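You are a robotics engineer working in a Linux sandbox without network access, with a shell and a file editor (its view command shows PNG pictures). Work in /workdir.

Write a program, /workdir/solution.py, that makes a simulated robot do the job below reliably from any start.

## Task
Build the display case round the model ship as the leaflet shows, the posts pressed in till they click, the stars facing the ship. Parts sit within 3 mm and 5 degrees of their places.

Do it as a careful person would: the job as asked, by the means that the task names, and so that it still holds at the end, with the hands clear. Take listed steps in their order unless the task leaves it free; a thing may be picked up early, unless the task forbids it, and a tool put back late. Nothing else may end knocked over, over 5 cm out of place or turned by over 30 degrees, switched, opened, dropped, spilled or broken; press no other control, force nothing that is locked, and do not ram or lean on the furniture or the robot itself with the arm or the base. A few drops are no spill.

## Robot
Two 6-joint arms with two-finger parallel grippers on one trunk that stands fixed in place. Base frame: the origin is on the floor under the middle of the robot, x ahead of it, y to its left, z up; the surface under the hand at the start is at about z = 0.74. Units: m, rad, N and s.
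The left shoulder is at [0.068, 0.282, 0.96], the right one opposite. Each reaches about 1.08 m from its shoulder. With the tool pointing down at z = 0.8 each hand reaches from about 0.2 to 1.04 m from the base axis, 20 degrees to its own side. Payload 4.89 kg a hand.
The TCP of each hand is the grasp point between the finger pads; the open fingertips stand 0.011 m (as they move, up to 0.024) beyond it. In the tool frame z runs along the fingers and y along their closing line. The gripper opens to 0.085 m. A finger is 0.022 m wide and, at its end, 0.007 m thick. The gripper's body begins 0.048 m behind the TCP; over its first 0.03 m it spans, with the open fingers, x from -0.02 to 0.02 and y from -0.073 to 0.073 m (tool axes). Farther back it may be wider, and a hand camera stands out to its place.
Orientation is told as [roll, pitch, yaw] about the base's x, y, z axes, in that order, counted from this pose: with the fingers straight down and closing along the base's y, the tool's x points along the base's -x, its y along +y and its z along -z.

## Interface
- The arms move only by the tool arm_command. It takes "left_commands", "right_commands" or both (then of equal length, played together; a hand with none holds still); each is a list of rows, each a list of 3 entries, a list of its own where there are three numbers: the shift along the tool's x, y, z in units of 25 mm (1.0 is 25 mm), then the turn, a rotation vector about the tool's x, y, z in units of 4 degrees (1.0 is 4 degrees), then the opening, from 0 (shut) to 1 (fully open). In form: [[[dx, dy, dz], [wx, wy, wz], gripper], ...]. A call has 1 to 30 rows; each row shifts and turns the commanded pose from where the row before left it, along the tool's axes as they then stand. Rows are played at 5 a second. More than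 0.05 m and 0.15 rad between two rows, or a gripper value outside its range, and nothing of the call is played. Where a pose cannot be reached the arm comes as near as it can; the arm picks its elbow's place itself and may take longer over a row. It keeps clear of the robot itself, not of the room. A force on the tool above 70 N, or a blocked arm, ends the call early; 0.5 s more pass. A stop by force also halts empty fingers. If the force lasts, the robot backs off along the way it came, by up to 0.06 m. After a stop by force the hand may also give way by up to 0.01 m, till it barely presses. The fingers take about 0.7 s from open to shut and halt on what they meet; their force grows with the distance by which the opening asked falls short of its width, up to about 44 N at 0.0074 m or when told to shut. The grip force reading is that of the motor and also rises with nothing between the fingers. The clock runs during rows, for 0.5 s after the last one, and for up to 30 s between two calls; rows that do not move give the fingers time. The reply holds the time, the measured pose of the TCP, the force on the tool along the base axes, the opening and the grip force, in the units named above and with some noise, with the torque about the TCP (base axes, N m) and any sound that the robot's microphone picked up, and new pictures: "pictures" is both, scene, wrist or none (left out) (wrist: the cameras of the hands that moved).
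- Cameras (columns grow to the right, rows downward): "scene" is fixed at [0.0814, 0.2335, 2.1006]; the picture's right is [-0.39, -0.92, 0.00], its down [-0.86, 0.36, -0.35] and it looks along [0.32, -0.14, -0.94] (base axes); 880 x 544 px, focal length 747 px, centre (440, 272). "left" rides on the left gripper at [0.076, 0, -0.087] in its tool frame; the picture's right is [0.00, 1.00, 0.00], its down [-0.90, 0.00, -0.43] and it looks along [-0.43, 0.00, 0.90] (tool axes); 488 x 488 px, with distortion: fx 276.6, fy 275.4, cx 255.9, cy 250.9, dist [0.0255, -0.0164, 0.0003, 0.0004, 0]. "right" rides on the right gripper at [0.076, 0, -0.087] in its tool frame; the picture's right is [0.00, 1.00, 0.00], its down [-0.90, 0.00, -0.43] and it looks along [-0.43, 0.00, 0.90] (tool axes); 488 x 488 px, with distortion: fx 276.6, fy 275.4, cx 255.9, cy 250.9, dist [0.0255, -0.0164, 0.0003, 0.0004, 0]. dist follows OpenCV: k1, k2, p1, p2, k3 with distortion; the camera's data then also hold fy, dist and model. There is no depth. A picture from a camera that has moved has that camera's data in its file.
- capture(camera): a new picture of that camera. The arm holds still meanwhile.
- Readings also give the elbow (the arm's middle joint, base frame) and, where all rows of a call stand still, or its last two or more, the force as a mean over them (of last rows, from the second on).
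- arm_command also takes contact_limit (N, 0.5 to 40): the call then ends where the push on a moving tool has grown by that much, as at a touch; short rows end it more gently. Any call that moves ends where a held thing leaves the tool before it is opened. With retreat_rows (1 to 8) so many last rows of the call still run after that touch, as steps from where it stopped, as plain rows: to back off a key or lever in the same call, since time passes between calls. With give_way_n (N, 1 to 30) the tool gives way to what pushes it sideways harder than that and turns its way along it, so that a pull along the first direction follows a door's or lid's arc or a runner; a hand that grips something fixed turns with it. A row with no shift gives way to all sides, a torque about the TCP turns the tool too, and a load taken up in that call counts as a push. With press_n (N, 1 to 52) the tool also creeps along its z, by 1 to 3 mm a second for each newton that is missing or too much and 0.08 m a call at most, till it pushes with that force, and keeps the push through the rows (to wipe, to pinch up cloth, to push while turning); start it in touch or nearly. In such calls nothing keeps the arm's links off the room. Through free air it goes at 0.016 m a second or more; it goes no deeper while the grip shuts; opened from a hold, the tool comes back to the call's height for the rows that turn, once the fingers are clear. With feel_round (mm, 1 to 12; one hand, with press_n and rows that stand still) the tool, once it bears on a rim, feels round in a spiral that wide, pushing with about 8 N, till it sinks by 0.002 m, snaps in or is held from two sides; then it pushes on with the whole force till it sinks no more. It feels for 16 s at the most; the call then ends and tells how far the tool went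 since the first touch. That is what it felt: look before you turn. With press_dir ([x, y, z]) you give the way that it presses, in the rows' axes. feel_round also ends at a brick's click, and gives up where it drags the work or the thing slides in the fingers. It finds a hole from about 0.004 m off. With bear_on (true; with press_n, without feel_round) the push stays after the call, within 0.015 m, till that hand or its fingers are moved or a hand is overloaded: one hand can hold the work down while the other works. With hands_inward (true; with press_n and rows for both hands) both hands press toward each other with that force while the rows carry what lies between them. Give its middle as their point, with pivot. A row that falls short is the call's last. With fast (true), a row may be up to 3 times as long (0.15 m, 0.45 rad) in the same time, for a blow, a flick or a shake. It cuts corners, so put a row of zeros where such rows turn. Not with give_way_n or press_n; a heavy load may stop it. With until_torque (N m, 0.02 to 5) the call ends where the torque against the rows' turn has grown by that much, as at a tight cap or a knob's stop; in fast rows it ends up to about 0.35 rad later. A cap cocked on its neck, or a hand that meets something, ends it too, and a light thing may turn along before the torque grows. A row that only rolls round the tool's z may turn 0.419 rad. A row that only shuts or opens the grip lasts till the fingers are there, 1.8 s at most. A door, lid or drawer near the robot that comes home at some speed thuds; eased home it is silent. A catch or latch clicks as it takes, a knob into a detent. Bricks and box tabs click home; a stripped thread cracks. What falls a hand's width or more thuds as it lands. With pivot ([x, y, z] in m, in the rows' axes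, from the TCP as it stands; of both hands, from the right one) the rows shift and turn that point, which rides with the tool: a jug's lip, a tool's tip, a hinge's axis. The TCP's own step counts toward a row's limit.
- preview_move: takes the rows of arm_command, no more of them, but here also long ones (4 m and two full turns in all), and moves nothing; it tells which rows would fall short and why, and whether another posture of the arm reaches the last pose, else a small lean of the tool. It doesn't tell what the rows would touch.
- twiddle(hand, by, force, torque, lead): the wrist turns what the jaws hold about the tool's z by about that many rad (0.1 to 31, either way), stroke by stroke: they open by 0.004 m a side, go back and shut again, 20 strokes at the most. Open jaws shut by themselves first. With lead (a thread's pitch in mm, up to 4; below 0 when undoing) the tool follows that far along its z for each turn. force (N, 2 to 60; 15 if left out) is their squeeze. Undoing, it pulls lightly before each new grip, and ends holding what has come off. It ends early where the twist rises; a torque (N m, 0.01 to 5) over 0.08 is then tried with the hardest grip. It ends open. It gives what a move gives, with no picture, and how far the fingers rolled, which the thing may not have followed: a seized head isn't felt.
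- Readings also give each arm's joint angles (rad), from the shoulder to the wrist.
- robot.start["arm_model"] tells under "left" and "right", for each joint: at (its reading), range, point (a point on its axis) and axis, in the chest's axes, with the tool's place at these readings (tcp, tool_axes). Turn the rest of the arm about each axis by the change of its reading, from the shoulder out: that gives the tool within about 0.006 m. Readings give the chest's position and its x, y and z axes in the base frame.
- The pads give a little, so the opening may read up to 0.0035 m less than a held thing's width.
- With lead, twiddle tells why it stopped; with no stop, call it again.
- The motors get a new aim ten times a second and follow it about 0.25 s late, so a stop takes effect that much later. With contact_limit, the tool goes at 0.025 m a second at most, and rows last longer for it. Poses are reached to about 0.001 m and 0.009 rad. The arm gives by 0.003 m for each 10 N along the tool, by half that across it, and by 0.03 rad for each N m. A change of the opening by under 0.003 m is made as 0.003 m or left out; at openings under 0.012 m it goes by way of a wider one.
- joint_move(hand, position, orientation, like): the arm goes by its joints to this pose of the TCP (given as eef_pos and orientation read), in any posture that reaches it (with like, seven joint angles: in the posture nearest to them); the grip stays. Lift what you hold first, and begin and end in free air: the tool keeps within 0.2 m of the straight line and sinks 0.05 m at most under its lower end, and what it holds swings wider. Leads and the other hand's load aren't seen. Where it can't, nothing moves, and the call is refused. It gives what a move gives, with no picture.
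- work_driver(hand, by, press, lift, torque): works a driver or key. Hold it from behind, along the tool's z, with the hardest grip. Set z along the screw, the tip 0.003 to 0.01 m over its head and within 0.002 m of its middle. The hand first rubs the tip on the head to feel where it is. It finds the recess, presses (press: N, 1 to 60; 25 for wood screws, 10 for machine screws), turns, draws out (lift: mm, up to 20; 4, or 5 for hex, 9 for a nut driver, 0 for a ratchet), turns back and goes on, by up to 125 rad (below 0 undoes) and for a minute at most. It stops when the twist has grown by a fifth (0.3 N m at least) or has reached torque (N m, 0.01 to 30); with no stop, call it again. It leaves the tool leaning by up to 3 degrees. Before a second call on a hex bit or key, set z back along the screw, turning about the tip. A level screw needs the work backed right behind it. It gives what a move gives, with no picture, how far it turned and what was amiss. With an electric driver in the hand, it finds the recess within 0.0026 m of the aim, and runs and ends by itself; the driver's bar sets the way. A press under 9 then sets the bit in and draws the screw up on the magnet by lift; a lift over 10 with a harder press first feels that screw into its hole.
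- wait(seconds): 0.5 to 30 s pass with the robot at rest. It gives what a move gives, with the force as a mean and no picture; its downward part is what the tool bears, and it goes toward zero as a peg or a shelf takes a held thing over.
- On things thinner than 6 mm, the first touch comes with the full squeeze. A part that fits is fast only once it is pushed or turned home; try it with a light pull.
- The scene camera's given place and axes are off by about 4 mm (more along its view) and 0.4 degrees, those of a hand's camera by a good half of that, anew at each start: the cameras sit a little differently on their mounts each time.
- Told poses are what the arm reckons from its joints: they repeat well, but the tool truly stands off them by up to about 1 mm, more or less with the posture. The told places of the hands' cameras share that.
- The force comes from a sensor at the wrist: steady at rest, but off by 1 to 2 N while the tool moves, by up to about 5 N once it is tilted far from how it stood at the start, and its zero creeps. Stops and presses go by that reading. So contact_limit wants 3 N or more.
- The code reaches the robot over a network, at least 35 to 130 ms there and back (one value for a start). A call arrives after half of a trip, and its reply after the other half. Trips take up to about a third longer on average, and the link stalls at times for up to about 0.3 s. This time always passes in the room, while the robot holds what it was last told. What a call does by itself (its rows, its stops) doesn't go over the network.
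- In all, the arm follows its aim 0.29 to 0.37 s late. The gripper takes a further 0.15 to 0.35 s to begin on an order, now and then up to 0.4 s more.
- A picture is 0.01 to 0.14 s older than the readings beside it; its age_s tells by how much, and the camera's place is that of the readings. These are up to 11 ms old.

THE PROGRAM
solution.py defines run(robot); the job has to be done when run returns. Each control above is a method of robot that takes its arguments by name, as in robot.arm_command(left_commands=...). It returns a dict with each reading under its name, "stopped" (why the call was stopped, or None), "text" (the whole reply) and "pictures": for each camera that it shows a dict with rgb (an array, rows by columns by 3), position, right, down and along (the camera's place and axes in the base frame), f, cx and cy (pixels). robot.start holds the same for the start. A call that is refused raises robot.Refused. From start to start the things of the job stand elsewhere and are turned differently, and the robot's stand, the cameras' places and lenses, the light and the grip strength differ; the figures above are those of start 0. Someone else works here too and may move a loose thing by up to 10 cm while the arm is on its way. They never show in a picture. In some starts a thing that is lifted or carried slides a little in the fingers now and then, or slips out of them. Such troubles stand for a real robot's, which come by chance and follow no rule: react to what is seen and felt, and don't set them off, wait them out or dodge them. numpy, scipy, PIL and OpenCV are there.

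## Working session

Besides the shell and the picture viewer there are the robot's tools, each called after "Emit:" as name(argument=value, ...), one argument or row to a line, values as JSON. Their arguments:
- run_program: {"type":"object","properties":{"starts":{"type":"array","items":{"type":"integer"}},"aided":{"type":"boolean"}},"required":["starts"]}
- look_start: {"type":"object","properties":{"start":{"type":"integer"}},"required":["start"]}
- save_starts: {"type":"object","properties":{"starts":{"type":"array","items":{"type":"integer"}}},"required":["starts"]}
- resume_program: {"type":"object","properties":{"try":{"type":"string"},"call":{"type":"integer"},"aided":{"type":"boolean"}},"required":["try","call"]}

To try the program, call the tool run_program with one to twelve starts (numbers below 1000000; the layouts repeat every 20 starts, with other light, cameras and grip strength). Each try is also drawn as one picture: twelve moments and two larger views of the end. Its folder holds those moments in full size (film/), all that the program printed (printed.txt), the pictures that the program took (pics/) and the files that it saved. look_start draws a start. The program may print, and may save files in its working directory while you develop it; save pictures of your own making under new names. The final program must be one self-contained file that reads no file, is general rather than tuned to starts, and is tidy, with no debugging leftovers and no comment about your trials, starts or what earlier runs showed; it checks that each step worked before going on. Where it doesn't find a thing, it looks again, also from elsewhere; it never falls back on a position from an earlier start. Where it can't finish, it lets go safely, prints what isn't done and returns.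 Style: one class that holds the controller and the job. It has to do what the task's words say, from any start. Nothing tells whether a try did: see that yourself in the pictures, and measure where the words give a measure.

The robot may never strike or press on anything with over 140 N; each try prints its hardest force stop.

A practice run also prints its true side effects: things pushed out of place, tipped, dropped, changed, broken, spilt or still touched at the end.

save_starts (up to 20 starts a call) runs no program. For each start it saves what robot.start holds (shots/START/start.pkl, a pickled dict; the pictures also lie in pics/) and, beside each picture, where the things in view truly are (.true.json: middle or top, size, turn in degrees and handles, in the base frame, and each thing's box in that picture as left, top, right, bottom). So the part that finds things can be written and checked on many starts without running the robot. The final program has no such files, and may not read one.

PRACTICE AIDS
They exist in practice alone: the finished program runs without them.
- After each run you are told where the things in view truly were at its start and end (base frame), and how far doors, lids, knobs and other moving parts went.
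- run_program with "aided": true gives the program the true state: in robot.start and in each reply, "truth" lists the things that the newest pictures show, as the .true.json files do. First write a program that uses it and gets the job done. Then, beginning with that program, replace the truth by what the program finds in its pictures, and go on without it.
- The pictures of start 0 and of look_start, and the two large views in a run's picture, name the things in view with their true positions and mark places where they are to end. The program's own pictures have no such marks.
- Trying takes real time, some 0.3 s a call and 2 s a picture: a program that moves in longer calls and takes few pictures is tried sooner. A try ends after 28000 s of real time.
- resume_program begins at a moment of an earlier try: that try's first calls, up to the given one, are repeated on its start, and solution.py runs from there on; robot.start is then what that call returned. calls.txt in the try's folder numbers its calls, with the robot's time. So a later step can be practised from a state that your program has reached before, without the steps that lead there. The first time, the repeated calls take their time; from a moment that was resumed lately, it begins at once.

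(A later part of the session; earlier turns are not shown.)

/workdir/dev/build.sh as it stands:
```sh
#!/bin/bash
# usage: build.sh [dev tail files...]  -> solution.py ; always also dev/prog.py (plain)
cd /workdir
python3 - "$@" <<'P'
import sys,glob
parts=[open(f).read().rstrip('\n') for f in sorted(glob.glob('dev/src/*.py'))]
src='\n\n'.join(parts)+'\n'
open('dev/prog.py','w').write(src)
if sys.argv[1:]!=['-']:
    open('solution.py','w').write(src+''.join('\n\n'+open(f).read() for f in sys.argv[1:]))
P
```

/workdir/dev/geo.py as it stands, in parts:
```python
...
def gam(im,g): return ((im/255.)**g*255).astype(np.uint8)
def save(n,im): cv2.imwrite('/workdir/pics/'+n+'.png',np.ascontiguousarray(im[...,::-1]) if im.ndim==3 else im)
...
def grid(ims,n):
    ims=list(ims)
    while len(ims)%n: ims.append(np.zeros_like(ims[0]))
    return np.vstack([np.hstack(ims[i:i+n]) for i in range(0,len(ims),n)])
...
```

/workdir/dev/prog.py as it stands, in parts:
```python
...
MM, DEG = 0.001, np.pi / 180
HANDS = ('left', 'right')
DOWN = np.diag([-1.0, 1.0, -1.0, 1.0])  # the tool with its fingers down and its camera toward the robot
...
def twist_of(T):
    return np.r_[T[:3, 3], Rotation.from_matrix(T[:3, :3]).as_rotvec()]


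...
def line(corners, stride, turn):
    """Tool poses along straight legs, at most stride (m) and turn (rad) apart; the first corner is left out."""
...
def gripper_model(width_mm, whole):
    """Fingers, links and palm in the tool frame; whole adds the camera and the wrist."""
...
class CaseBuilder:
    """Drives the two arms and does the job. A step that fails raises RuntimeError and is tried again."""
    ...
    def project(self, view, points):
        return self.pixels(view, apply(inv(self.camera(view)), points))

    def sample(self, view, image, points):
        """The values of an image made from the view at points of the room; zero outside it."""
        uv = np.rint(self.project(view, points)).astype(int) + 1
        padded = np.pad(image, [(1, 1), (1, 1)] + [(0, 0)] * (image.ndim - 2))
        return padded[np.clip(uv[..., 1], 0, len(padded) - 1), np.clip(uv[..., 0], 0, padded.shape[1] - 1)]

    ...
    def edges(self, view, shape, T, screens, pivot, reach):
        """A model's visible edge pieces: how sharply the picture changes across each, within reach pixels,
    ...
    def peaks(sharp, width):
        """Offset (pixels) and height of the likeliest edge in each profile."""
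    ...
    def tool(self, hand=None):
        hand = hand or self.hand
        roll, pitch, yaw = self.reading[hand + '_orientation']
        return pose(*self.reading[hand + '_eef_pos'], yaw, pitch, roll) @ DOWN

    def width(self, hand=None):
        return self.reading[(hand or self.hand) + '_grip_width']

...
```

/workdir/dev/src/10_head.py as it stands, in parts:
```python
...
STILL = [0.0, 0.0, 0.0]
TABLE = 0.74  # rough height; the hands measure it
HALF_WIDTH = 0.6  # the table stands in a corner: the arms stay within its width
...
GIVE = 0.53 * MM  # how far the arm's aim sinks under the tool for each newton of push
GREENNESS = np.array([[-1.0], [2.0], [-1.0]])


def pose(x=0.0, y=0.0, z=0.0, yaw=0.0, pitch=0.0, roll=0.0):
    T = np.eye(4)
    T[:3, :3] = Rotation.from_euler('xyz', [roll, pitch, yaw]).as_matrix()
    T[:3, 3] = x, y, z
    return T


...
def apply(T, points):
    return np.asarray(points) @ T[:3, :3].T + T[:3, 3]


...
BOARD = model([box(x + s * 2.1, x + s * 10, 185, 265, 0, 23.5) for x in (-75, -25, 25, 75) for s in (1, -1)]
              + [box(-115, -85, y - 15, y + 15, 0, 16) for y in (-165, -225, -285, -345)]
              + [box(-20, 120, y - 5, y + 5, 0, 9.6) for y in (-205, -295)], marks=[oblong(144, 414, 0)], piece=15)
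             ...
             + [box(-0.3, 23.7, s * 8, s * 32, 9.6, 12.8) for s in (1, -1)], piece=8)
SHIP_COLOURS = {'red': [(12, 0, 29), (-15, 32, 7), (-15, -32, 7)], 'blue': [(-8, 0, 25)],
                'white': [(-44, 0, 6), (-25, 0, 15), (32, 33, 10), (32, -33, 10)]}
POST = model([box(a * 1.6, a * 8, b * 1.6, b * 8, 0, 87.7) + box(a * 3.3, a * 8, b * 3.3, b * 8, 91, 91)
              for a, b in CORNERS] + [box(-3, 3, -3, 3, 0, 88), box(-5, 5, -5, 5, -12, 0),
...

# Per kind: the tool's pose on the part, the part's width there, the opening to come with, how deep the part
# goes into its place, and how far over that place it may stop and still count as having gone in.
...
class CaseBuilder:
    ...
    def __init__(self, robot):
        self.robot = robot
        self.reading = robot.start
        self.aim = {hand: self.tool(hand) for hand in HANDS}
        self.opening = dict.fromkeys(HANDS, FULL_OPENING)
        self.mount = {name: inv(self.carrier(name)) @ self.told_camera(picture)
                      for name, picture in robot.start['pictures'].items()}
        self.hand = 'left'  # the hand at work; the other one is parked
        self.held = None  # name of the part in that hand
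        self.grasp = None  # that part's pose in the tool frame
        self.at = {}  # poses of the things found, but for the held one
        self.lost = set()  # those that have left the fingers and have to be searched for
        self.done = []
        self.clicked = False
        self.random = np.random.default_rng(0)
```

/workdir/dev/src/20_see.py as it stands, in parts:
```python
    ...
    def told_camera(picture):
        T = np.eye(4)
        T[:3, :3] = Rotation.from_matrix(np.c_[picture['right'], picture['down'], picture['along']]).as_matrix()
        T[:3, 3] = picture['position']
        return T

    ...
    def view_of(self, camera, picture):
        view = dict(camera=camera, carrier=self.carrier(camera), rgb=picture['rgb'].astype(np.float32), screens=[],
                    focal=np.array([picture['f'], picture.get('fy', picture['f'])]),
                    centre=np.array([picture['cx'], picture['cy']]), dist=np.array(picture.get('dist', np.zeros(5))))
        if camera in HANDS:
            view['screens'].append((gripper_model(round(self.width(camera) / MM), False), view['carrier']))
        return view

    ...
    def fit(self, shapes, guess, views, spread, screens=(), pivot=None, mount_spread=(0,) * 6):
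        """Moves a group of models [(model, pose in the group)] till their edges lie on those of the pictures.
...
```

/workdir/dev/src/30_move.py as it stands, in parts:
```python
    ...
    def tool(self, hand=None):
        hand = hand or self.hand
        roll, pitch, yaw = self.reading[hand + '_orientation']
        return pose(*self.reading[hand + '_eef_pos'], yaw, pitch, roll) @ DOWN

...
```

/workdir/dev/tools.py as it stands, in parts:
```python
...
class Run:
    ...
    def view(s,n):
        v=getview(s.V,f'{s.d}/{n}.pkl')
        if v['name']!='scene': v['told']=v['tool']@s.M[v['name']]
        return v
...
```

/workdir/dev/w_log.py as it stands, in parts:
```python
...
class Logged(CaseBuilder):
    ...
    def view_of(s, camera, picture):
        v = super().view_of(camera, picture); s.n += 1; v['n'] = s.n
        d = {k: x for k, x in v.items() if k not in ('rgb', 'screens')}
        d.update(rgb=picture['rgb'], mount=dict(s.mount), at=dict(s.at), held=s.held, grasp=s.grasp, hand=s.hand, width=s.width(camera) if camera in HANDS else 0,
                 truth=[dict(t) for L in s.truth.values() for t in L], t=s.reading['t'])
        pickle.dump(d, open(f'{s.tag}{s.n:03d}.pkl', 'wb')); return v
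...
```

Emit:
run_program(
  starts=[30,31,32,33,34,35,36,37,38,39],
  aided=true,
)

```text
start 30: the program ran to its end; ended at 5 s after 5 calls; force stops 0; side effects: none; picture: runs/010_start30/film.png
truly, at the start (base frame, m): model ship middle [0.71, 0.365, 0.764], turned 161.0 degrees; short clear panel middle [0.703, 0.225, 0.794], turned -90.0 degrees; short clear panel middle [0.753, 0.225, 0.794], turned -90.0 degrees; long clear panel middle [0.803, 0.225, 0.794], turned -90.0 degrees; starry panel middle [0.853, 0.225, 0.794], turned -90.0 degrees; clear cover middle [0.828, -0.25, 0.772], turned -90.0 degrees; corner post middle [0.678, -0.165, 0.808], turned -90.0 degrees; corner post middle [0.678, -0.225, 0.808], turned -90.0 degrees; corner post middle [0.678, -0.285, 0.808], turned -90.0 degrees; corner post middle [0.678, -0.345, 0.808], turned -90.0 degrees; black plinth middle [0.773, 0.0, 0.774], turned -90.0 degrees; project board middle [0.778, 0.0, 0.756], turned -90.0 degrees
truly, at the end (base frame, m): model ship middle [0.71, 0.365, 0.764], turned 161.0 degrees; short clear panel middle [0.703, 0.225, 0.794], turned -90.0 degrees; short clear panel middle [0.753, 0.225, 0.794], turned -90.0 degrees; long clear panel middle [0.803, 0.225, 0.794], turned -90.0 degrees; starry panel middle [0.853, 0.225, 0.794], turned -90.0 degrees; clear cover middle [0.828, -0.25, 0.772], turned -90.0 degrees; corner post middle [0.678, -0.165, 0.808], turned -90.0 degrees; corner post middle [0.678, -0.225, 0.808], turned -90.0 degrees; corner post middle [0.678, -0.285, 0.808], turned -90.0 degrees; corner post middle [0.678, -0.345, 0.808], turned -90.0 degrees
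3.3331241607666016
5.1

start 31: the program ran to its end; ended at 6 s after 5 calls; force stops 0; side effects: none; picture: runs/010_start31/film.png
truly, at the start (base frame, m): model ship middle [0.767, 0.493, 0.755], turned -67.0 degrees; short clear panel middle [0.703, 0.225, 0.794], turned -90.0 degrees; short clear panel middle [0.753, 0.225, 0.794], turned -90.0 degrees; long clear panel middle [0.803, 0.225, 0.794], turned -90.0 degrees; starry panel middle [0.853, 0.225, 0.794], turned -90.0 degrees; clear cover middle [0.828, -0.25, 0.772], turned -90.0 degrees; corner post middle [0.678, -0.165, 0.808], turned -90.0 degrees; corner post middle [0.678, -0.225, 0.808], turned -90.0 degrees; corner post middle [0.678, -0.285, 0.808], turned -90.0 degrees; corner post middle [0.678, -0.345, 0.808], turned -90.0 degrees; black plinth middle [0.773, 0.0, 0.774], turned -90.0 degrees
truly, at the end (base frame, m): model ship middle [0.767, 0.493, 0.755], turned -67.0 degrees; short clear panel middle [0.703, 0.225, 0.794], turned -90.0 degrees; short clear panel middle [0.753, 0.225, 0.794], turned -90.0 degrees; long clear panel middle [0.803, 0.225, 0.794], turned -90.0 degrees; starry panel middle [0.853, 0.225, 0.794], turned -90.0 degrees; clear cover middle [0.828, -0.25, 0.772], turned -90.0 degrees; corner post middle [0.678, -0.165, 0.808], turned -90.0 degrees; corner post middle [0.678, -0.225, 0.808], turned -90.0 degrees; corner post middle [0.678, -0.285, 0.808], turned -90.0 degrees; corner post middle [0.678, -0.345, 0.808], turned -90.0 degrees
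3.8477249145507812
5.7

start 32: the program ran to its end; ended at 6 s after 5 calls; force stops 0; side effects: none; picture: runs/010_start32/film.png
truly, at the start (base frame, m): model ship middle [0.97, 0.466, 0.755], turned -4.0 degrees; short clear panel middle [0.703, 0.225, 0.794], turned -90.0 degrees; short clear panel middle [0.753, 0.225, 0.794], turned -90.0 degrees; long clear panel middle [0.803, 0.225, 0.794], turned -90.0 degrees; starry panel middle [0.853, 0.225, 0.794], turned -90.0 degrees; clear cover middle [0.828, -0.25, 0.772], turned -90.0 degrees; corner post middle [0.678, -0.165, 0.808], turned -90.0 degrees; corner post middle [0.678, -0.225, 0.808], turned -90.0 degrees; corner post middle [0.678, -0.285, 0.808], turned -90.0 degrees; corner post middle [0.678, -0.345, 0.808], turned -90.0 degrees; black plinth middle [0.773, 0.0, 0.774], turned -90.0 degrees
truly, at the end (base frame, m): model ship middle [0.97, 0.466, 0.755], turned -4.0 degrees; short clear panel middle [0.703, 0.225, 0.794], turned -90.0 degrees; short clear panel middle [0.753, 0.225, 0.794], turned -90.0 degrees; long clear panel middle [0.803, 0.225, 0.794], turned -90.0 degrees; starry panel middle [0.853, 0.225, 0.794], turned -90.0 degrees; clear cover middle [0.828, -0.25, 0.772], turned -90.0 degrees; corner post middle [0.678, -0.165, 0.808], turned -90.0 degrees; corner post middle [0.678, -0.225, 0.808], turned -90.0 degrees; corner post middle [0.678, -0.285, 0.808], turned -90.0 degrees; corner post middle [0.678, -0.345, 0.808], turned -90.0 degrees
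4.233844995498657
5.6

start 33: the program ran to its end; ended at 6 s after 5 calls; force stops 0; side effects: none; picture: runs/010_start33/film.png
truly, at the start (base frame, m): model ship middle [0.681, 0.351, 0.764], turned -119.0 degrees; short clear panel middle [0.703, 0.225, 0.794], turned -90.0 degrees; short clear panel middle [0.753, 0.225, 0.794], turned -90.0 degrees; long clear panel middle [0.803, 0.225, 0.794], turned -90.0 degrees; starry panel middle [0.853, 0.225, 0.794], turned -90.0 degrees; clear cover middle [0.828, -0.25, 0.772], turned -90.0 degrees; corner post middle [0.678, -0.165, 0.808], turned -90.0 degrees; corner post middle [0.678, -0.225, 0.808], turned -90.0 degrees; corner post middle [0.678, -0.285, 0.808], turned -90.0 degrees; corner post middle [0.678, -0.345, 0.808], turned -90.0 degrees; black plinth middle [0.773, 0.0, 0.774], turned -90.0 degrees; project board middle [0.778, 0.0, 0.756], turned -90.0 degrees
truly, at the end (base frame, m): model ship middle [0.681, 0.351, 0.764], turned -119.0 degrees; short clear panel middle [0.703, 0.225, 0.794], turned -90.0 degrees; short clear panel middle [0.753, 0.225, 0.794], turned -90.0 degrees; long clear panel middle [0.803, 0.225, 0.794], turned -90.0 degrees; starry panel middle [0.853, 0.225, 0.794], turned -90.0 degrees; clear cover middle [0.828, -0.25, 0.772], turned -90.0 degrees; corner post middle [0.678, -0.165, 0.808], turned -90.0 degrees; corner post middle [0.678, -0.225, 0.808], turned -90.0 degrees; corner post middle [0.678, -0.285, 0.808], turned -90.0 degrees; corner post middle [0.678, -0.345, 0.808], turned -90.0 degrees
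4.129213571548462
5.4

start 34: the program ran to its end; ended at 6 s after 5 calls; force stops 0; side effects: none; picture: runs/010_start34/film.png
truly, at the start (base frame, m): model ship middle [0.444, 0.24, 0.761], turned 119.0 degrees; short clear panel middle [0.553, 0.225, 0.794], turned -90.0 degrees; short clear panel middle [0.603, 0.225, 0.794], turned -90.0 degrees; long clear panel middle [0.653, 0.225, 0.794], turned -90.0 degrees; starry panel middle [0.703, 0.225, 0.794], turned -90.0 degrees; clear cover middle [0.678, -0.25, 0.772], turned -90.0 degrees; corner post middle [0.528, -0.165, 0.808], turned -90.0 degrees; corner post middle [0.528, -0.225, 0.808], turned -90.0 degrees; corner post middle [0.528, -0.285, 0.808], turned -90.0 degrees; corner post middle [0.528, -0.345, 0.808], turned -90.0 degrees; black plinth middle [0.623, 0.0, 0.774], turned -90.0 degrees; project board middle [0.628, 0.0, 0.756], turned -90.0 degrees; leaflet middle [0.883, 0.0, 0.873], turned -90.0 degrees
truly, at the end (base frame, m): model ship middle [0.444, 0.24, 0.761], turned 119.0 degrees; short clear panel middle [0.553, 0.225, 0.794], turned -90.0 degrees; short clear panel middle [0.603, 0.225, 0.794], turned -90.0 degrees; long clear panel middle [0.653, 0.225, 0.794], turned -90.0 degrees; starry panel middle [0.703, 0.225, 0.794], turned -90.0 degrees; clear cover middle [0.678, -0.25, 0.772], turned -90.0 degrees; corner post middle [0.528, -0.165, 0.808], turned -90.0 degrees; corner post middle [0.528, -0.225, 0.808], turned -90.0 degrees; corner post middle [0.528, -0.285, 0.808], turned -90.0 degrees; corner post middle [0.528, -0.345, 0.808], turned -90.0 degrees
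4.127299547195435
5.9

start 35: the program ran to its end; ended at 6 s after 5 calls; force stops 0; side effects: none; picture: runs/010_start35/film.png
truly, at the start (base frame, m): model ship middle [0.666, 0.428, 0.763], turned -77.0 degrees; short clear panel middle [0.603, 0.225, 0.794], turned -90.0 degrees; short clear panel middle [0.653, 0.225, 0.794], turned -90.0 degrees; long clear panel middle [0.703, 0.225, 0.794], turned -90.0 degrees; starry panel middle [0.753, 0.225, 0.794], turned -90.0 degrees; clear cover middle [0.728, -0.25, 0.772], turned -90.0 degrees; corner post middle [0.578, -0.165, 0.808], turned -90.0 degrees; corner post middle [0.578, -0.225, 0.808], turned -90.0 degrees; corner post middle [0.578, -0.285, 0.808], turned -90.0 degrees; corner post middle [0.578, -0.345, 0.808], turned -90.0 degrees; black plinth middle [0.673, 0.0, 0.774], turned -90.0 degrees; project board middle [0.678, 0.0, 0.756], turned -90.0 degrees; leaflet middle [0.933, 0.0, 0.873], turned -90.0 degrees
truly, at the end (base frame, m): model ship middle [0.666, 0.428, 0.763], turned -77.0 degrees; short clear panel middle [0.603, 0.225, 0.794], turned -90.0 degrees; short clear panel middle [0.653, 0.225, 0.794], turned -90.0 degrees; long clear panel middle [0.703, 0.225, 0.794], turned -90.0 degrees; starry panel middle [0.753, 0.225, 0.794], turned -90.0 degrees; clear cover middle [0.728, -0.25, 0.772], turned -90.0 degrees; corner post middle [0.578, -0.165, 0.808], turned -90.0 degrees; corner post middle [0.578, -0.225, 0.808], turned -90.0 degrees; corner post middle [0.578, -0.285, 0.808], turned -90.0 degrees; corner post middle [0.578, -0.345, 0.808], turned -90.0 degrees
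4.055786371231079
5.4

start 36: the program ran to its end; ended at 6 s after 5 calls; force stops 0; side effects: none; picture: runs/010_start36/film.png
truly, at the start (base frame, m): model ship middle [0.745, 0.395, 0.764], turned -171.0 degrees; short clear panel middle [0.603, 0.225, 0.794], turned -90.0 degrees; short clear panel middle [0.653, 0.225, 0.794], turned -90.0 degrees; long clear panel middle [0.703, 0.225, 0.794], turned -90.0 degrees; starry panel middle [0.753, 0.225, 0.794], turned -90.0 degrees; clear cover middle [0.728, -0.25, 0.772], turned -90.0 degrees; corner post middle [0.578, -0.165, 0.808], turned -90.0 degrees; corner post middle [0.578, -0.225, 0.808], turned -90.0 degrees; corner post middle [0.578, -0.285, 0.808], turned -90.0 degrees; corner post middle [0.578, -0.345, 0.808], turned -90.0 degrees; black plinth middle [0.673, 0.0, 0.774], turned -90.0 degrees; project board middle [0.678, 0.0, 0.756], turned -90.0 degrees
truly, at the end (base frame, m): model ship middle [0.745, 0.395, 0.764], turned -171.0 degrees; short clear panel middle [0.603, 0.225, 0.794], turned -90.0 degrees; short clear panel middle [0.653, 0.225, 0.794], turned -90.0 degrees; long clear panel middle [0.703, 0.225, 0.794], turned -90.0 degrees; starry panel middle [0.753, 0.225, 0.794], turned -90.0 degrees; clear cover middle [0.728, -0.25, 0.772], turned -90.0 degrees; corner post middle [0.578, -0.165, 0.808], turned -90.0 degrees; corner post middle [0.578, -0.225, 0.808], turned -90.0 degrees; corner post middle [0.578, -0.285, 0.808], turned -90.0 degrees; corner post middle [0.578, -0.345, 0.808], turned -90.0 degrees
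4.130650043487549
5.8

start 37: the program ran to its end; ended at 5 s after 5 calls; force stops 0; side effects: none; picture: runs/010_start37/film.png
truly, at the start (base frame, m): model ship middle [0.595, 0.454, 0.76], turned -175.0 degrees; short clear panel middle [0.553, 0.225, 0.794], turned -90.0 degrees; short clear panel middle [0.603, 0.225, 0.794], turned -90.0 degrees; long clear panel middle [0.653, 0.225, 0.794], turned -90.0 degrees; starry panel middle [0.703, 0.225, 0.794], turned -90.0 degrees; clear cover middle [0.678, -0.25, 0.772], turned -90.0 degrees; corner post middle [0.528, -0.165, 0.808], turned -90.0 degrees; corner post middle [0.528, -0.225, 0.808], turned -90.0 degrees; corner post middle [0.528, -0.285, 0.808], turned -90.0 degrees; corner post middle [0.528, -0.345, 0.808], turned -90.0 degrees; black plinth middle [0.623, 0.0, 0.774], turned -90.0 degrees; project board middle [0.628, 0.0, 0.756], turned -90.0 degrees; leaflet middle [0.883, 0.0, 0.873], turned -90.0 degrees
truly, at the end (base frame, m): model ship middle [0.595, 0.454, 0.76], turned -175.0 degrees; short clear panel middle [0.553, 0.225, 0.794], turned -90.0 degrees; short clear panel middle [0.603, 0.225, 0.794], turned -90.0 degrees; long clear panel middle [0.653, 0.225, 0.794], turned -90.0 degrees; starry panel middle [0.703, 0.225, 0.794], turned -90.0 degrees; clear cover middle [0.678, -0.25, 0.772], turned -90.0 degrees; corner post middle [0.528, -0.165, 0.808], turned -90.0 degrees; corner post middle [0.528, -0.225, 0.808], turned -90.0 degrees; corner post middle [0.528, -0.285, 0.808], turned -90.0 degrees; corner post middle [0.528, -0.345, 0.808], turned -90.0 degrees
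3.7908596992492676
5.1

start 38: the program ran to its end; ended at 6 s after 5 calls; force stops 0; side effects: none; picture: runs/010_start38/film.png
truly, at the start (base frame, m): model ship middle [0.736, 0.381, 0.764], turned -20.0 degrees; short clear panel middle [0.703, 0.225, 0.794], turned -90.0 degrees; short clear panel middle [0.753, 0.225, 0.794], turned -90.0 degrees; long clear panel middle [0.803, 0.225, 0.794], turned -90.0 degrees; starry panel middle [0.853, 0.225, 0.794], turned -90.0 degrees; clear cover middle [0.828, -0.25, 0.772], turned -90.0 degrees; corner post middle [0.678, -0.165, 0.808], turned -90.0 degrees; corner post middle [0.678, -0.225, 0.808], turned -90.0 degrees; corner post middle [0.678, -0.285, 0.808], turned -90.0 degrees; corner post middle [0.678, -0.345, 0.808], turned -90.0 degrees; black plinth middle [0.773, 0.0, 0.774], turned -90.0 degrees; project board middle [0.778, 0.0, 0.756], turned -90.0 degrees
truly, at the end (base frame, m): model ship middle [0.736, 0.381, 0.764], turned -20.0 degrees; short clear panel middle [0.703, 0.225, 0.794], turned -90.0 degrees; short clear panel middle [0.753, 0.225, 0.794], turned -90.0 degrees; long clear panel middle [0.803, 0.225, 0.794], turned -90.0 degrees; starry panel middle [0.853, 0.225, 0.794], turned -90.0 degrees; clear cover middle [0.828, -0.25, 0.772], turned -90.0 degrees; corner post middle [0.678, -0.165, 0.808], turned -90.0 degrees; corner post middle [0.678, -0.225, 0.808], turned -90.0 degrees; corner post middle [0.678, -0.285, 0.808], turned -90.0 degrees; corner post middle [0.678, -0.345, 0.808], turned -90.0 degrees
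3.9442710876464844
5.6

start 39: the program ran to its end; ended at 6 s after 5 calls; force stops 0; side effects: none; picture: runs/010_start39/film.png
truly, at the start (base frame, m): model ship middle [0.694, 0.433, 0.763], turned -48.0 degrees; short clear panel middle [0.553, 0.225, 0.794], turned -90.0 degrees; short clear panel middle [0.603, 0.225, 0.794], turned -90.0 degrees; long clear panel middle [0.653, 0.225, 0.794], turned -90.0 degrees; starry panel middle [0.703, 0.225, 0.794], turned -90.0 degrees; clear cover middle [0.678, -0.25, 0.772], turned -90.0 degrees; corner post middle [0.528, -0.165, 0.808], turned -90.0 degrees; corner post middle [0.528, -0.225, 0.808], turned -90.0 degrees; corner post middle [0.528, -0.285, 0.808], turned -90.0 degrees; corner post middle [0.528, -0.345, 0.808], turned -90.0 degrees; black plinth middle [0.623, 0.0, 0.774], turned -90.0 degrees; project board middle [0.628, 0.0, 0.756], turned -90.0 degrees; leaflet middle [0.883, 0.0, 0.873], turned -90.0 degrees
truly, at the end (base frame, m): model ship middle [0.694, 0.433, 0.763], turned -48.0 degrees; short clear panel middle [0.553, 0.225, 0.794], turned -90.0 degrees; short clear panel middle [0.603, 0.225, 0.794], turned -90.0 degrees; long clear panel middle [0.653, 0.225, 0.794], turned -90.0 degrees; starry panel middle [0.703, 0.225, 0.794], turned -90.0 degrees; clear cover middle [0.678, -0.25, 0.772], turned -90.0 degrees; corner post middle [0.528, -0.165, 0.808], turned -90.0 degrees; corner post middle [0.528, -0.225, 0.808], turned -90.0 degrees; corner post middle [0.528, -0.285, 0.808], turned -90.0 degrees; corner post middle [0.528, -0.345, 0.808], turned -90.0 degrees
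3.919377326965332
5.9
```

```bash
cd /workdir; cat > dev/off.py <<'EOF'
# offline helpers on logged views
import sys; sys.path.insert(0,'/workdir/dev')
import pickle, glob, numpy as np, cv2
from prog import *
from geo import save, grid, gam
def load(p): return pickle.load(open(p,'rb'))
def builder(s):
    class R:
        start=load(f'/workdir/shots/{s%20}/start.pkl')
    return CaseBuilder(R)
def getview(c,path,state=True):
    d=load(path) if isinstance(path,str) else path; v=dict(d,rgb=d['rgb'].astype(np.float32),screens=[])
    if d['camera'] in HANDS: v['screens']=[(gripper_model(round(d['width']/MM),False),d['carrier'])]
    if state:
        c.mount=dict(d['mount']); c.at=dict(d['at']); c.held=d['held']; c.grasp=d['grasp']; c.hand=d['hand']
        if d['camera'] in HANDS:
            T=d['carrier']; c.reading=dict(c.reading); h=d['camera']
            c.reading[h+'_eef_pos']=T[:3,3]; c.reading[h+'_orientation']=Rotation.from_matrix((T@DOWN)[:3,:3]).as_euler('xyz'); c.reading[h+'_grip_width']=d['width']
    return v
def tr(v,name): return [t for t in v['truth'] if t['name']==name]
def fmt(a): return ' '.join(f'{x:6.1f}' for x in a)
def tw(T): return twist_of(T)/np.repeat([MM,DEG],3)
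def overlay(c,v,items,f=2,g=0.7,screens=(),crop=None):
    im=cv2.resize(gam(v['rgb'],g),None,fx=f,fy=f,interpolation=cv2.INTER_CUBIC); allp=[]
    P=lambda p:tuple(np.rint(((p+0.5)*f-0.5)*16).astype(int))
    for shape,T in items:
        e=c.edges(v,shape,T,screens,T,4)
        if e is None: continue
        miss,h=c.peaks(e['sharp'],1.0); allp.append(e['uv'])
        for uv,t,m,hh in zip(e['uv'],e['tangent'],miss,h):
            col=(0,255,0) if abs(m)<0.5 and hh>.5 else (255,255,0) if abs(m)<1.1 and hh>.5 else (255,0,255)
            cv2.line(im,P(uv-0.45*t),P(uv+0.45*t),col,1,cv2.LINE_AA,4)
    if crop:
        p=np.concatenate(allp) if allp else np.array([[244,244]]); m=(p.min(0)+p.max(0))/2*f; M=np.float32([[1,0,crop[0]/2-m[0]],[0,1,crop[1]/2-m[1]]]).round()
        im=cv2.warpAffine(im,M,crop)
    return np.ascontiguousarray(im[::-1,::-1]) if v['camera']!='scene' else im
def sdir(s): return sorted(glob.glob(f'/workdir/runs/*_start{s}'))[-1]
EOF
cd dev; python3 - <<'EOF'
from off import *
ims=[]
for s in (20,22,25,27,32,34,37,39):
    d=sdir(s)
    ims.append(cv2.resize(np.hstack([load(f'{d}/v00{k}.pkl')['rgb'][::-1,::-1] for k in (2,3)]),None,fx=0.6,fy=0.6,interpolation=cv2.INTER_AREA))
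save('a',grid(ims,2))
EOF
```

```text
(no output)
```

View /workdir/pics/a.png

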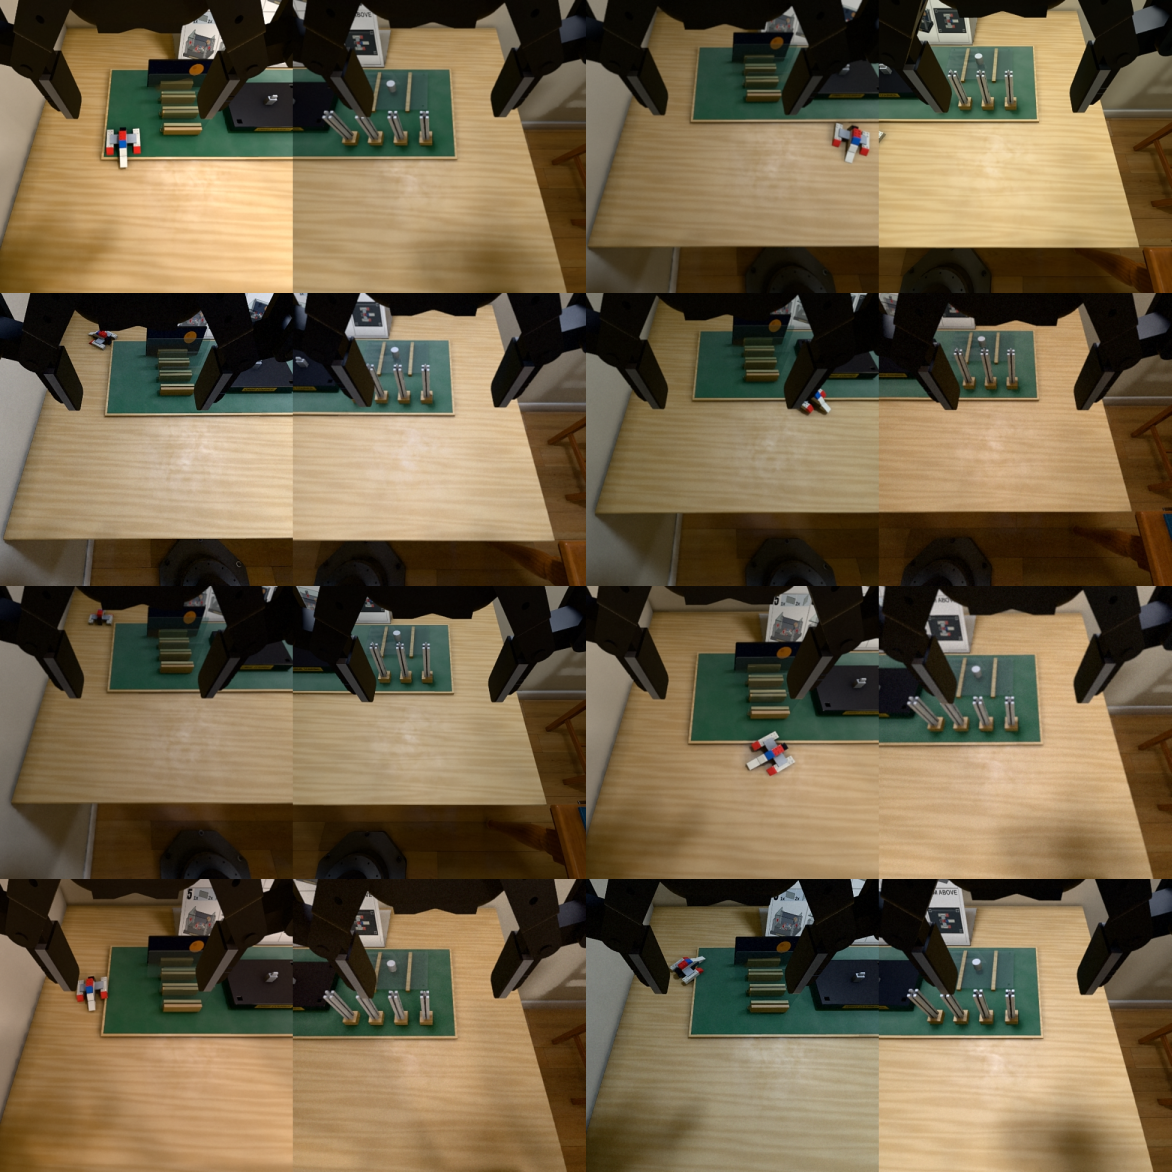

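```bash
cd /workdir/dev; python3 - <<'EOF'
from off import *
pts={'red':(12,0,29),'red2':(-15,32,7),'blue':(-8,0,25),'white':(-44,0,6)}
for s in range(20,40):
    c=builder(s); d=sdir(s); out=[]
    for k in (1,2):
        v=getview(c,f'{d}/v00{k}.pkl'); t=tr(v,'model ship')[0]; T=pose(*t['centre'],np.radians(t['yaw']+180))@pose(0.0085,0,-0.015)
        L=np.log(cv2.GaussianBlur(v['rgb'],(0,0),0.7)+10); r,g,b=L.transpose(2,0,1)
        bx=tr(v,'black plinth')[0]['centre'][0]+0.005
        uv=c.project(v,T[:3,3]).astype(int); w=18 if k==1 else 30; sl=np.s_[max(uv[1]-w,0):uv[1]+w,max(uv[0]-w,0):uv[0]+w]
        red=r-np.maximum(g,b); blue=b-np.maximum(r,g); green=g-np.maximum(r,b)
        X,Y=np.meshgrid(np.arange(0.3,bx-0.16,0.004),np.arange(-0.5,0.55,0.004)); P=np.stack([X,Y,0*X+.74],-1); P=P[norm(P-T[:3,3],axis=-1)>0.08]
        X,Y=np.meshgrid(np.arange(bx-.13,bx+0.13,0.004),np.arange(0.12,0.4,0.004)); M=np.stack([X,Y,0*X+.749],-1)
        out.append(f"ship r {red[sl].max():.2f} b {blue[sl].max():.2f} | table r {np.quantile(c.sample(v,red,P),.99):.2f} b {np.quantile(c.sample(v,blue,P),.99):5.2f} g {np.quantile(c.sample(v,green,P),.99):5.2f} | mat {np.quantile(c.sample(v,green,M),.7):.2f}")
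    print(s,'  ||  '.join(out))
EOF
```

```text
20 ship r 1.77 b 0.73 | table r 0.27 b  0.15 g -0.05 | mat 0.37  ||  ship r 1.69 b 0.72 | table r 0.26 b  0.00 g  0.00 | mat 0.30
21 ship r 1.61 b 0.81 | table r 0.49 b  0.26 g -0.05 | mat 0.14  ||  ship r 1.87 b 0.88 | table r 0.49 b  0.00 g  0.00 | mat 0.08
22 ship r 1.36 b 0.74 | table r 0.14 b  0.22 g  0.00 | mat 0.29  ||  ship r 1.50 b 0.71 | table r 0.19 b  0.00 g  0.00 | mat 0.22
23 ship r 0.04 b 0.22 | table r 0.27 b  0.21 g -0.06 | mat 0.35  ||  ship r 1.61 b 0.75 | table r 0.20 b  0.00 g  0.00 | mat 0.26
24 ship r 1.80 b 0.74 | table r 0.13 b  0.15 g  0.00 | mat 0.24  ||  ship r 1.86 b 0.78 | table r 0.16 b  0.00 g  0.00 | mat 0.18
25 ship r 1.81 b 0.77 | table r 0.19 b  0.24 g  0.00 | mat 0.21  ||  ship r 1.94 b 0.89 | table r 0.16 b  0.00 g  0.00 | mat 0.11
26 ship r 1.75 b 0.69 | table r 0.49 b  0.00 g  0.00 | mat 0.46  ||  ship r 1.66 b 0.68 | table r 0.48 b  0.00 g  0.00 | mat 0.33
27 ship r 1.66 b 0.74 | table r 0.45 b  0.03 g  0.00 | mat 0.32  ||  ship r 1.48 b 0.75 | table r 0.40 b  0.00 g  0.00 | mat 0.20
28 ship r 0.02 b -0.05 | table r 0.17 b  0.00 g  0.02 | mat 0.00  ||  ship r 1.62 b 0.84 | table r 0.21 b  0.00 g  0.00 | mat 0.38
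29 ship r 1.75 b 0.74 | table r 0.46 b  0.05 g  0.00 | mat 0.27  ||  ship r 1.97 b 0.62 | table r 0.47 b  0.00 g  0.00 | mat 0.17
30 ship r 1.76 b 0.75 | table r 0.62 b  0.00 g  0.00 | mat 0.37  ||  ship r 1.72 b 0.72 | table r 0.46 b  0.00 g  0.00 | mat 0.22
31 ship r 1.96 b 0.79 | table r 0.65 b  0.00 g  0.00 | mat 0.23  ||  ship r 1.94 b 0.82 | table r 0.43 b  0.00 g  0.00 | mat 0.12
32 ship r 1.71 b 0.77 | table r 0.44 b  0.00 g  0.00 | mat 0.28  ||  ship r 1.73 b 0.13 | table r 0.45 b  0.00 g  0.00 | mat 0.17
33 ship r 1.47 b 0.71 | table r 0.42 b  0.00 g  0.00 | mat 0.28  ||  ship r 1.48 b 0.67 | table r 0.42 b  0.00 g  0.00 | mat 0.18
34 ship r 1.58 b 0.74 | table r 0.24 b  0.22 g -0.05 | mat 0.28  ||  ship r 1.48 b 0.69 | table r 0.24 b  0.00 g  0.00 | mat 0.25
35 ship r 1.73 b 0.75 | table r 0.23 b  0.06 g  0.00 | mat 0.31  ||  ship r 1.78 b 0.70 | table r 0.22 b  0.00 g  0.00 | mat 0.27
36 ship r 1.97 b 0.73 | table r 0.31 b  0.20 g  0.00 | mat 0.36  ||  ship r 1.78 b 0.74 | table r 0.23 b  0.00 g  0.00 | mat 0.26
37 ship r 0.30 b 0.07 | table r 0.31 b  0.21 g -0.08 | mat 0.44  ||  ship r 1.64 b 0.68 | table r 0.31 b  0.00 g  0.00 | mat 0.38
38 ship r 1.63 b 0.77 | table r 0.43 b  0.00 g  0.00 | mat 0.35  ||  ship r 1.77 b 0.48 | table r 0.45 b  0.00 g  0.00 | mat 0.28
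39 ship r 1.78 b 0.80 | table r 0.17 b  0.26 g -0.05 | mat 0.21  ||  ship r 1.85 b 0.94 | table r 0.15 b  0.00 g  0.00 | mat 0.16
```

```bash
cd /workdir/dev; python3 - <<'EOF'
from off import *
import geo
d=load('/workdir/runs/008_start1/panel_over0.pkl'); 
d=load('/workdir/runs/008_start1/cal_left1.pkl')
ims=[]
for n in ('cal_left1','panel_pre0','panel_pre1','panel_held0'):
    ims.append(gam(load(f'/workdir/runs/008_start1/{n}.pkl')['rgb'][::-1,::-1],0.7))
c=builder(20); v=getview(c,sdir(20)+'/v002.pkl')
Y,Z=np.meshgrid(np.arange(100,-100,-0.41),np.arange(100,-100,-0.41)); P=np.stack([0*Y+0.703-0.0015,0.225+Y*MM,0.749+Z*MM],-1)
uv=c.project(v,P).astype(np.float32); im=gam(cv2.remap(v['rgb'],uv,None,cv2.INTER_CUBIC).clip(0,255),0.7)
for k in range(-100,100,20):
    i=int((100-k)/0.41); im[min(i,487),:]=(255,0,255); im[:,min(i,487)]=(255,0,255)
save('a',cv2.resize(grid(ims[1:]+[im[:488,:488]],4),None,fx=0.7,fy=0.7,interpolation=cv2.INTER_AREA))
EOF
```

```text
(no output)
```

View /workdir/pics/a.png

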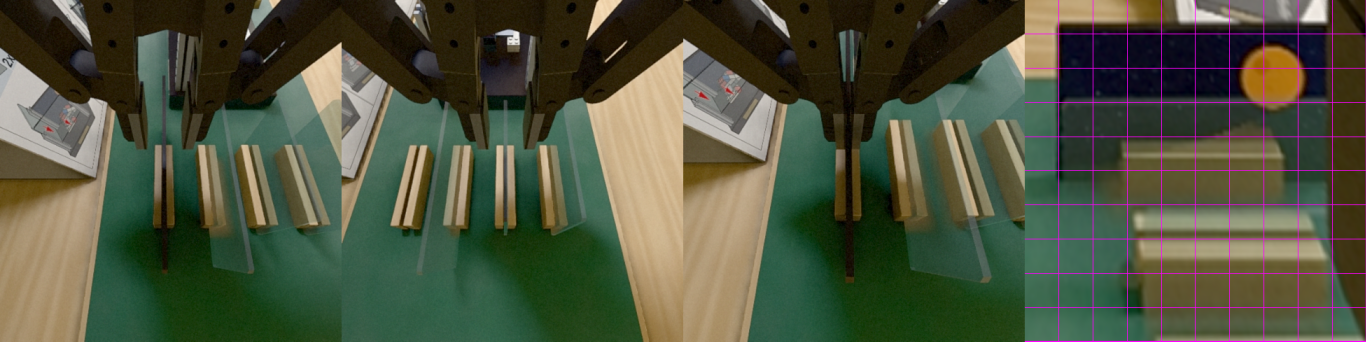

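```bash
cd /workdir/dev; python3 - <<'EOF'
import re
p='src/10_head.py'; s=open(p).read()
s=s.replace('''SHIP_COLOURS = {'red': [(12, 0, 29), (-15, 32, 7), (-15, -32, 7)], 'blue': [(-8, 0, 25)],
                'white': [(-44, 0, 6), (-25, 0, 15), (32, 33, 10), (32, -33, 10)]}
''','')
s=s.replace('''# Per kind:''','''# Coloured spots (colour, weight, place in mm) that a thing is first searched by; the best score is 1.
SHIP_SPOTS = [('red', 0.25, place) for place in ((12, 0, 29), (-16, 32, 6), (-16, -32, 6))] + [('blue', 0.25, (-8, 0, 25))]
PLINTH_SPOTS = [('green', weight / 16, place) for weight, margin in ((1, 10), (-1, -10))
                for a, b in CORNERS for u, v in ((1, 0.25), (1, 0.75), (0.25, 1), (0.75, 1))
                for place in [(a * u * (72 + margin), b * v * (102 + margin), 0)]]
PLANET = np.array([-1.5, -45, 60]) * MM  # on the starry side of the starry panel

# Per kind:''')
s=s.replace('''        self.reading = robot.start
''','''        self.reading = robot.start
        self.offset = dict.fromkeys(HANDS, STILL)  # makes the two arms' readings agree at the plinth
''')
open(p,'w').write(s)
p='src/20_see.py'; s=open(p).read()
s=s.replace('''        if camera in HANDS:
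            view['screens']''','''        r, g, b = np.log(cv2.GaussianBlur(view['rgb'], (0, 0), 0.7) + 10).transpose(2, 0, 1)
        view.update(green=np.minimum(g - r - 0.15, g - b + 0.15) / 0.15, red=(r - np.maximum(g, b) - 0.7) / 0.4,
                    blue=(b - np.maximum(r, g) - 0.28) / 0.25, warm=r - b)
        if camera in HANDS:
            view['screens']''')
open(p,'w').write(s)
p='src/30_move.py'; s=open(p).read()
s=s.replace("return pose(*self.reading[hand + '_eef_pos'], yaw, pitch, roll) @ DOWN","return pose(*np.add(self.reading[hand + '_eef_pos'], self.offset[hand]), yaw, pitch, roll) @ DOWN")
open(p,'w').write(s)
p='off.py'; s=open(p).read()
s=s.replace('''    if state:
''','''    if 'green' not in v:
        r, g, b = np.log(cv2.GaussianBlur(v['rgb'], (0, 0), 0.7) + 10).transpose(2, 0, 1)
        v.update(green=np.minimum(g - r - 0.15, g - b + 0.15) / 0.15, red=(r - np.maximum(g, b) - 0.7) / 0.4, blue=(b - np.maximum(r, g) - 0.28) / 0.25, warm=r - b)
    if state:
''')
s+='''
def old(c,path):
    """a view of the first aided batch"""
    d=load(path); last=d['last']; c.reading=last
    h='scene' if 'dist' not in d else min(HANDS,key=lambda h:norm(np.subtract(last[h+'_eef_pos'],d['position'])))
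    if h in HANDS: c.hand=h
    v=c.view_of(h,d); v['truth']=d['truth']; v['told']=inv(v['carrier'])@c.told_camera(d); return v
'''
open(p,'w').write(s)
p='w_log.py'; s=open(p).read()
s=s.replace("if k not in ('rgb', 'screens')","if k not in ('rgb', 'screens', 'green', 'red', 'blue', 'warm')")
open(p,'w').write(s)
EOF
cat > src/40_find.py <<'EOF'
    # ----- Finding things -----

    def tint(self, views, colour, points):
        """How clearly any of the views shows a colour at points of the room, from 0 to 1."""
        return np.clip(np.max([self.sample(view, view[colour], points) for view in views], axis=0), 0, 1)

    def ground(self, points):
        """The points let down onto the table, the board or the plinth, as far as these are known."""
        points = np.array(points, float)
        points[..., 2] = self.at['board'][2, 3] - 0.009 if 'board' in self.at else TABLE
        for name, half in (('board', (0.15, 0.42)), ('plinth', (0.072, 0.102))):
            if name in self.at:
                over = np.all(np.abs(apply(inv(self.at[name]), points)[..., :2]) < half, axis=-1)
                points[..., 2] = np.where(over, self.at[name][2, 3], points[..., 2])
        return points

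    def scan(self, views, spots, grid):
        """The level pose on the grid at which coloured spots best match the views, and its score."""
        maps = {(colour, z): cv2.GaussianBlur(self.tint(views, colour, grid + [0, 0, z * MM]), (0, 0), 1)
                for colour, z in {(colour, place[2]) for colour, _, place in spots}}
        best = 0.0, np.eye(4)
        for yaw in np.arange(-180, 180, 6) * DEG:
            cells = np.rint(apply(pose(yaw=yaw), [place for *_, place in spots])[:, :2] * MM / CELL).astype(int)
            score = sum(weight * np.roll(maps[colour, place[2]], -cell, (0, 1))
                        for (colour, weight, place), cell in zip(spots, cells))
            if score.max() > best[0]:
                best = score.max(), pose(*grid.reshape(-1, 3)[score.argmax()], yaw)
        return best[::-1]

    def fit_pads(self, view):
        self.fit([], np.eye(4), [view], (0,) * 6, mount_spread=(1.5, 1.5, 6, 0.2, 0.2, 0.2))

    def find_board(self, views):
        """The board is the green oblong; the plinth is the oblong hole in it."""
        grid = GRID + [0, 0, TABLE + 0.009]
        mat = cv2.morphologyEx(np.uint8(self.tint(views, 'green', grid) > 0.5), cv2.MORPH_OPEN, np.ones((7, 7))) > 0
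        if not mat.any():
            return False
        centre, size, turn = cv2.minAreaRect(np.float32(grid[mat][:, :2]))
        yaw = ((turn + 90 * (size[0] > size[1]) + 90) % 180 - 90) * DEG
        close = [view for view in views if view['camera'] in HANDS]
        board, support = self.fit([(BOARD, np.eye(4))], pose(*centre, TABLE + 0.009, yaw), close, (7, 7, 3, 0, 0, 1))
        plinth, score = self.scan(views, PLINTH_SPOTS, GRID + [0, 0, board[2, 3] + 0.024])
        self.dbg = sorted(size), support, score
        if norm(np.sort(size) - [0.288, 0.828]) > 0.05 or support < 0.3 or score < 0.5:
            return False
        self.at.update(board=board, plinth=plinth @ pose(yaw=np.pi * (plinth[:, 0] @ board[:, 0] < 0)))
        return True

    def find_ship(self, views):
        ship, score = self.scan(views, SHIP_SPOTS, self.ground(GRID))
        self.dbg = score
        if score > 0.45:
            self.at['ship'] = ship
        return score > 0.45
EOF
python3 - <<'EOF'
p='/workdir/dev/src/10_head.py'; s=open(p).read()
s=s.replace('''GREENNESS = np.array([[-1.0], [2.0], [-1.0]])
''','''GREENNESS = np.array([[-1.0], [2.0], [-1.0]])
CELL = 0.003
GRID = np.stack(np.meshgrid(np.arange(0.26, 1.14, CELL), np.arange(-HALF_WIDTH, HALF_WIDTH, CELL), 0, indexing='ij'), -1)[:, :, 0]
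''')
open(p,'w').write(s)
EOF
./build.sh -; python3 - <<'EOF'
from off import *
import time
for s in range(20,40):
    c=builder(s); d=sdir(s); vs=[getview(c,f'{d}/v00{k}.pkl') for k in (1,2,3)]; t0=time.time()
    M=dict(c.mount)
    for v in vs[1:]: c.fit_pads(v)
    ok=c.find_board(vs); dbg=c.dbg; ok2=c.find_ship(vs)
    P=tr(vs[2],'black plinth')[0]['centre']; t=tr(vs[2],'model ship')[0]; T=pose(*t['centre'],np.radians(t['yaw']+180))@pose(0.0085,0,-0.015)
    f=lambda T:fmt(tw(T)[[0,1,2,5]])
    print(s,ok,ok2,np.round(dbg[0],3),'%.2f %.2f %.2f'%(dbg[1],dbg[2],c.dbg),'|',f(inv(pose(P[0]+.005,0,.749))@c.at['board']),'|',f(inv(pose(P[0],0,.773))@c.at['plinth']),'|',f(inv(T)@c.at['ship']),'%.1f'%(time.time()-t0))
EOF
```

```text
20 True True [0.288 0.828] 0.81 0.98 1.00 |   -0.6   -0.4   -0.9   -0.0 |   -3.0    0.0   -0.9    0.0 |    0.5    0.5   -0.9   -3.0 0.5
21 True True [0.293 0.824] 0.86 0.98 0.93 |   -1.1   -1.1    2.3    0.2 |  -12.0    0.0    2.3    0.0 |    0.8   -8.8    2.3   -4.0 0.5
22 True True [0.312 0.834] 0.83 0.89 0.98 |   -0.2   -3.2    0.0   -0.2 |  -10.0    9.0    0.0    0.0 |   -0.7    1.9    0.0    3.0 0.5
23 True True [0.285 0.822] 0.79 0.96 0.95 |   -0.3   -0.2   -3.2   -0.3 |   -6.0    0.0   -3.2    0.0 |    1.0    3.2   -9.2   -0.0 0.4
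24 True True [0.291 0.822] 0.81 0.95 0.89 |   -1.2    0.9   -1.8    0.1 |   -1.0    3.0   -1.8    0.0 |   -1.4    4.6   -1.8    0.0 0.4
25 True True [0.288 0.825] 0.87 1.00 0.91 |   -0.0   -1.4   -0.5   -0.2 |    2.0    3.0   -0.5    0.0 |   -5.2   -1.4   -0.5    4.0 0.3
26 True True [0.285 0.834] 0.86 0.97 0.96 |   -3.0   -2.8    1.4   -0.3 |   -6.0    6.0    1.4    0.0 |    2.7    0.3    1.4    4.0 0.4
27 True True [0.312 0.825] 0.84 0.99 0.96 |   -0.1    0.1   -0.1    0.1 |   -3.0    3.0   -0.1    0.0 |    1.5    4.1   -9.1    2.0 0.4
28 True True [0.283 0.82 ] 0.80 0.52 0.68 |   -1.6    0.4   -1.3    0.0 |  -26.0 -240.0   -1.3   84.0 |   -4.8    1.4  -10.3   -3.0 0.5
29 True True [0.297 0.831] 0.79 0.99 0.95 |   -0.1    0.0   -1.1    0.1 |    0.0    6.0   -1.1    0.0 |    0.5  -12.3   -1.1   -5.0 0.5
30 True True [0.288 0.825] 0.87 0.99 1.00 |   -0.5   -1.7    0.5    0.0 |   -6.0    3.0    0.5    0.0 |   -1.2   -2.8    0.5    1.0 0.3
31 True True [0.294 0.831] 0.85 0.97 0.99 |   -0.4   -0.1    1.3    0.0 |    9.0   -3.0    1.3    0.0 |   -9.0   -6.3    1.3    1.0 0.4
32 True True [0.313 0.826] 0.83 0.98 0.88 |   -0.6   -3.4    0.5   -0.2 |    3.0   -6.0    0.5    0.0 |   -4.0    7.3    0.5   -2.0 0.5
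33 True True [0.291 0.828] 0.83 0.97 0.99 |    0.0   -2.8   -0.5   -0.0 |   -3.0    3.0   -0.5    0.0 |    0.3    2.6   -0.5   -1.0 0.4
34 True True [0.282 0.822] 0.79 0.98 0.97 |    0.3   -0.7   -0.4   -0.1 |   -3.0    0.0   -0.4    0.0 |   -0.8    1.5   -6.4    1.0 0.5
35 True True [0.294 0.822] 0.81 0.97 0.99 |   -0.9    1.1   -1.3    0.1 |    1.0   -3.0   -1.3    0.0 |    0.1   -7.1   -9.3   -1.0 0.5
36 True True [0.288 0.822] 0.82 0.96 1.00 |    0.2   -1.4   -0.4   -0.1 |   -8.0    0.0   -0.4    0.0 |   -4.4    0.4   -0.4   -3.0 0.4
37 True True [0.29  0.826] 0.70 0.96 0.98 |   -2.3   -1.2   -1.1   -0.5 |   -3.0   -3.0   -1.1    0.0 |    1.6    1.1   -6.1    1.0 0.5
38 True True [0.306 0.825] 0.82 0.95 0.95 |    0.3   -2.1    0.9   -0.1 |    0.0   -3.0    0.9    0.0 |   -4.8    4.5    0.9    2.0 0.4
39 True True [0.291 0.822] 0.85 0.98 0.96 |    0.0   -0.2    0.3   -0.1 |    0.0    0.0    0.3    0.0 |   -3.4   -1.9   -7.7   -0.0 0.4
```

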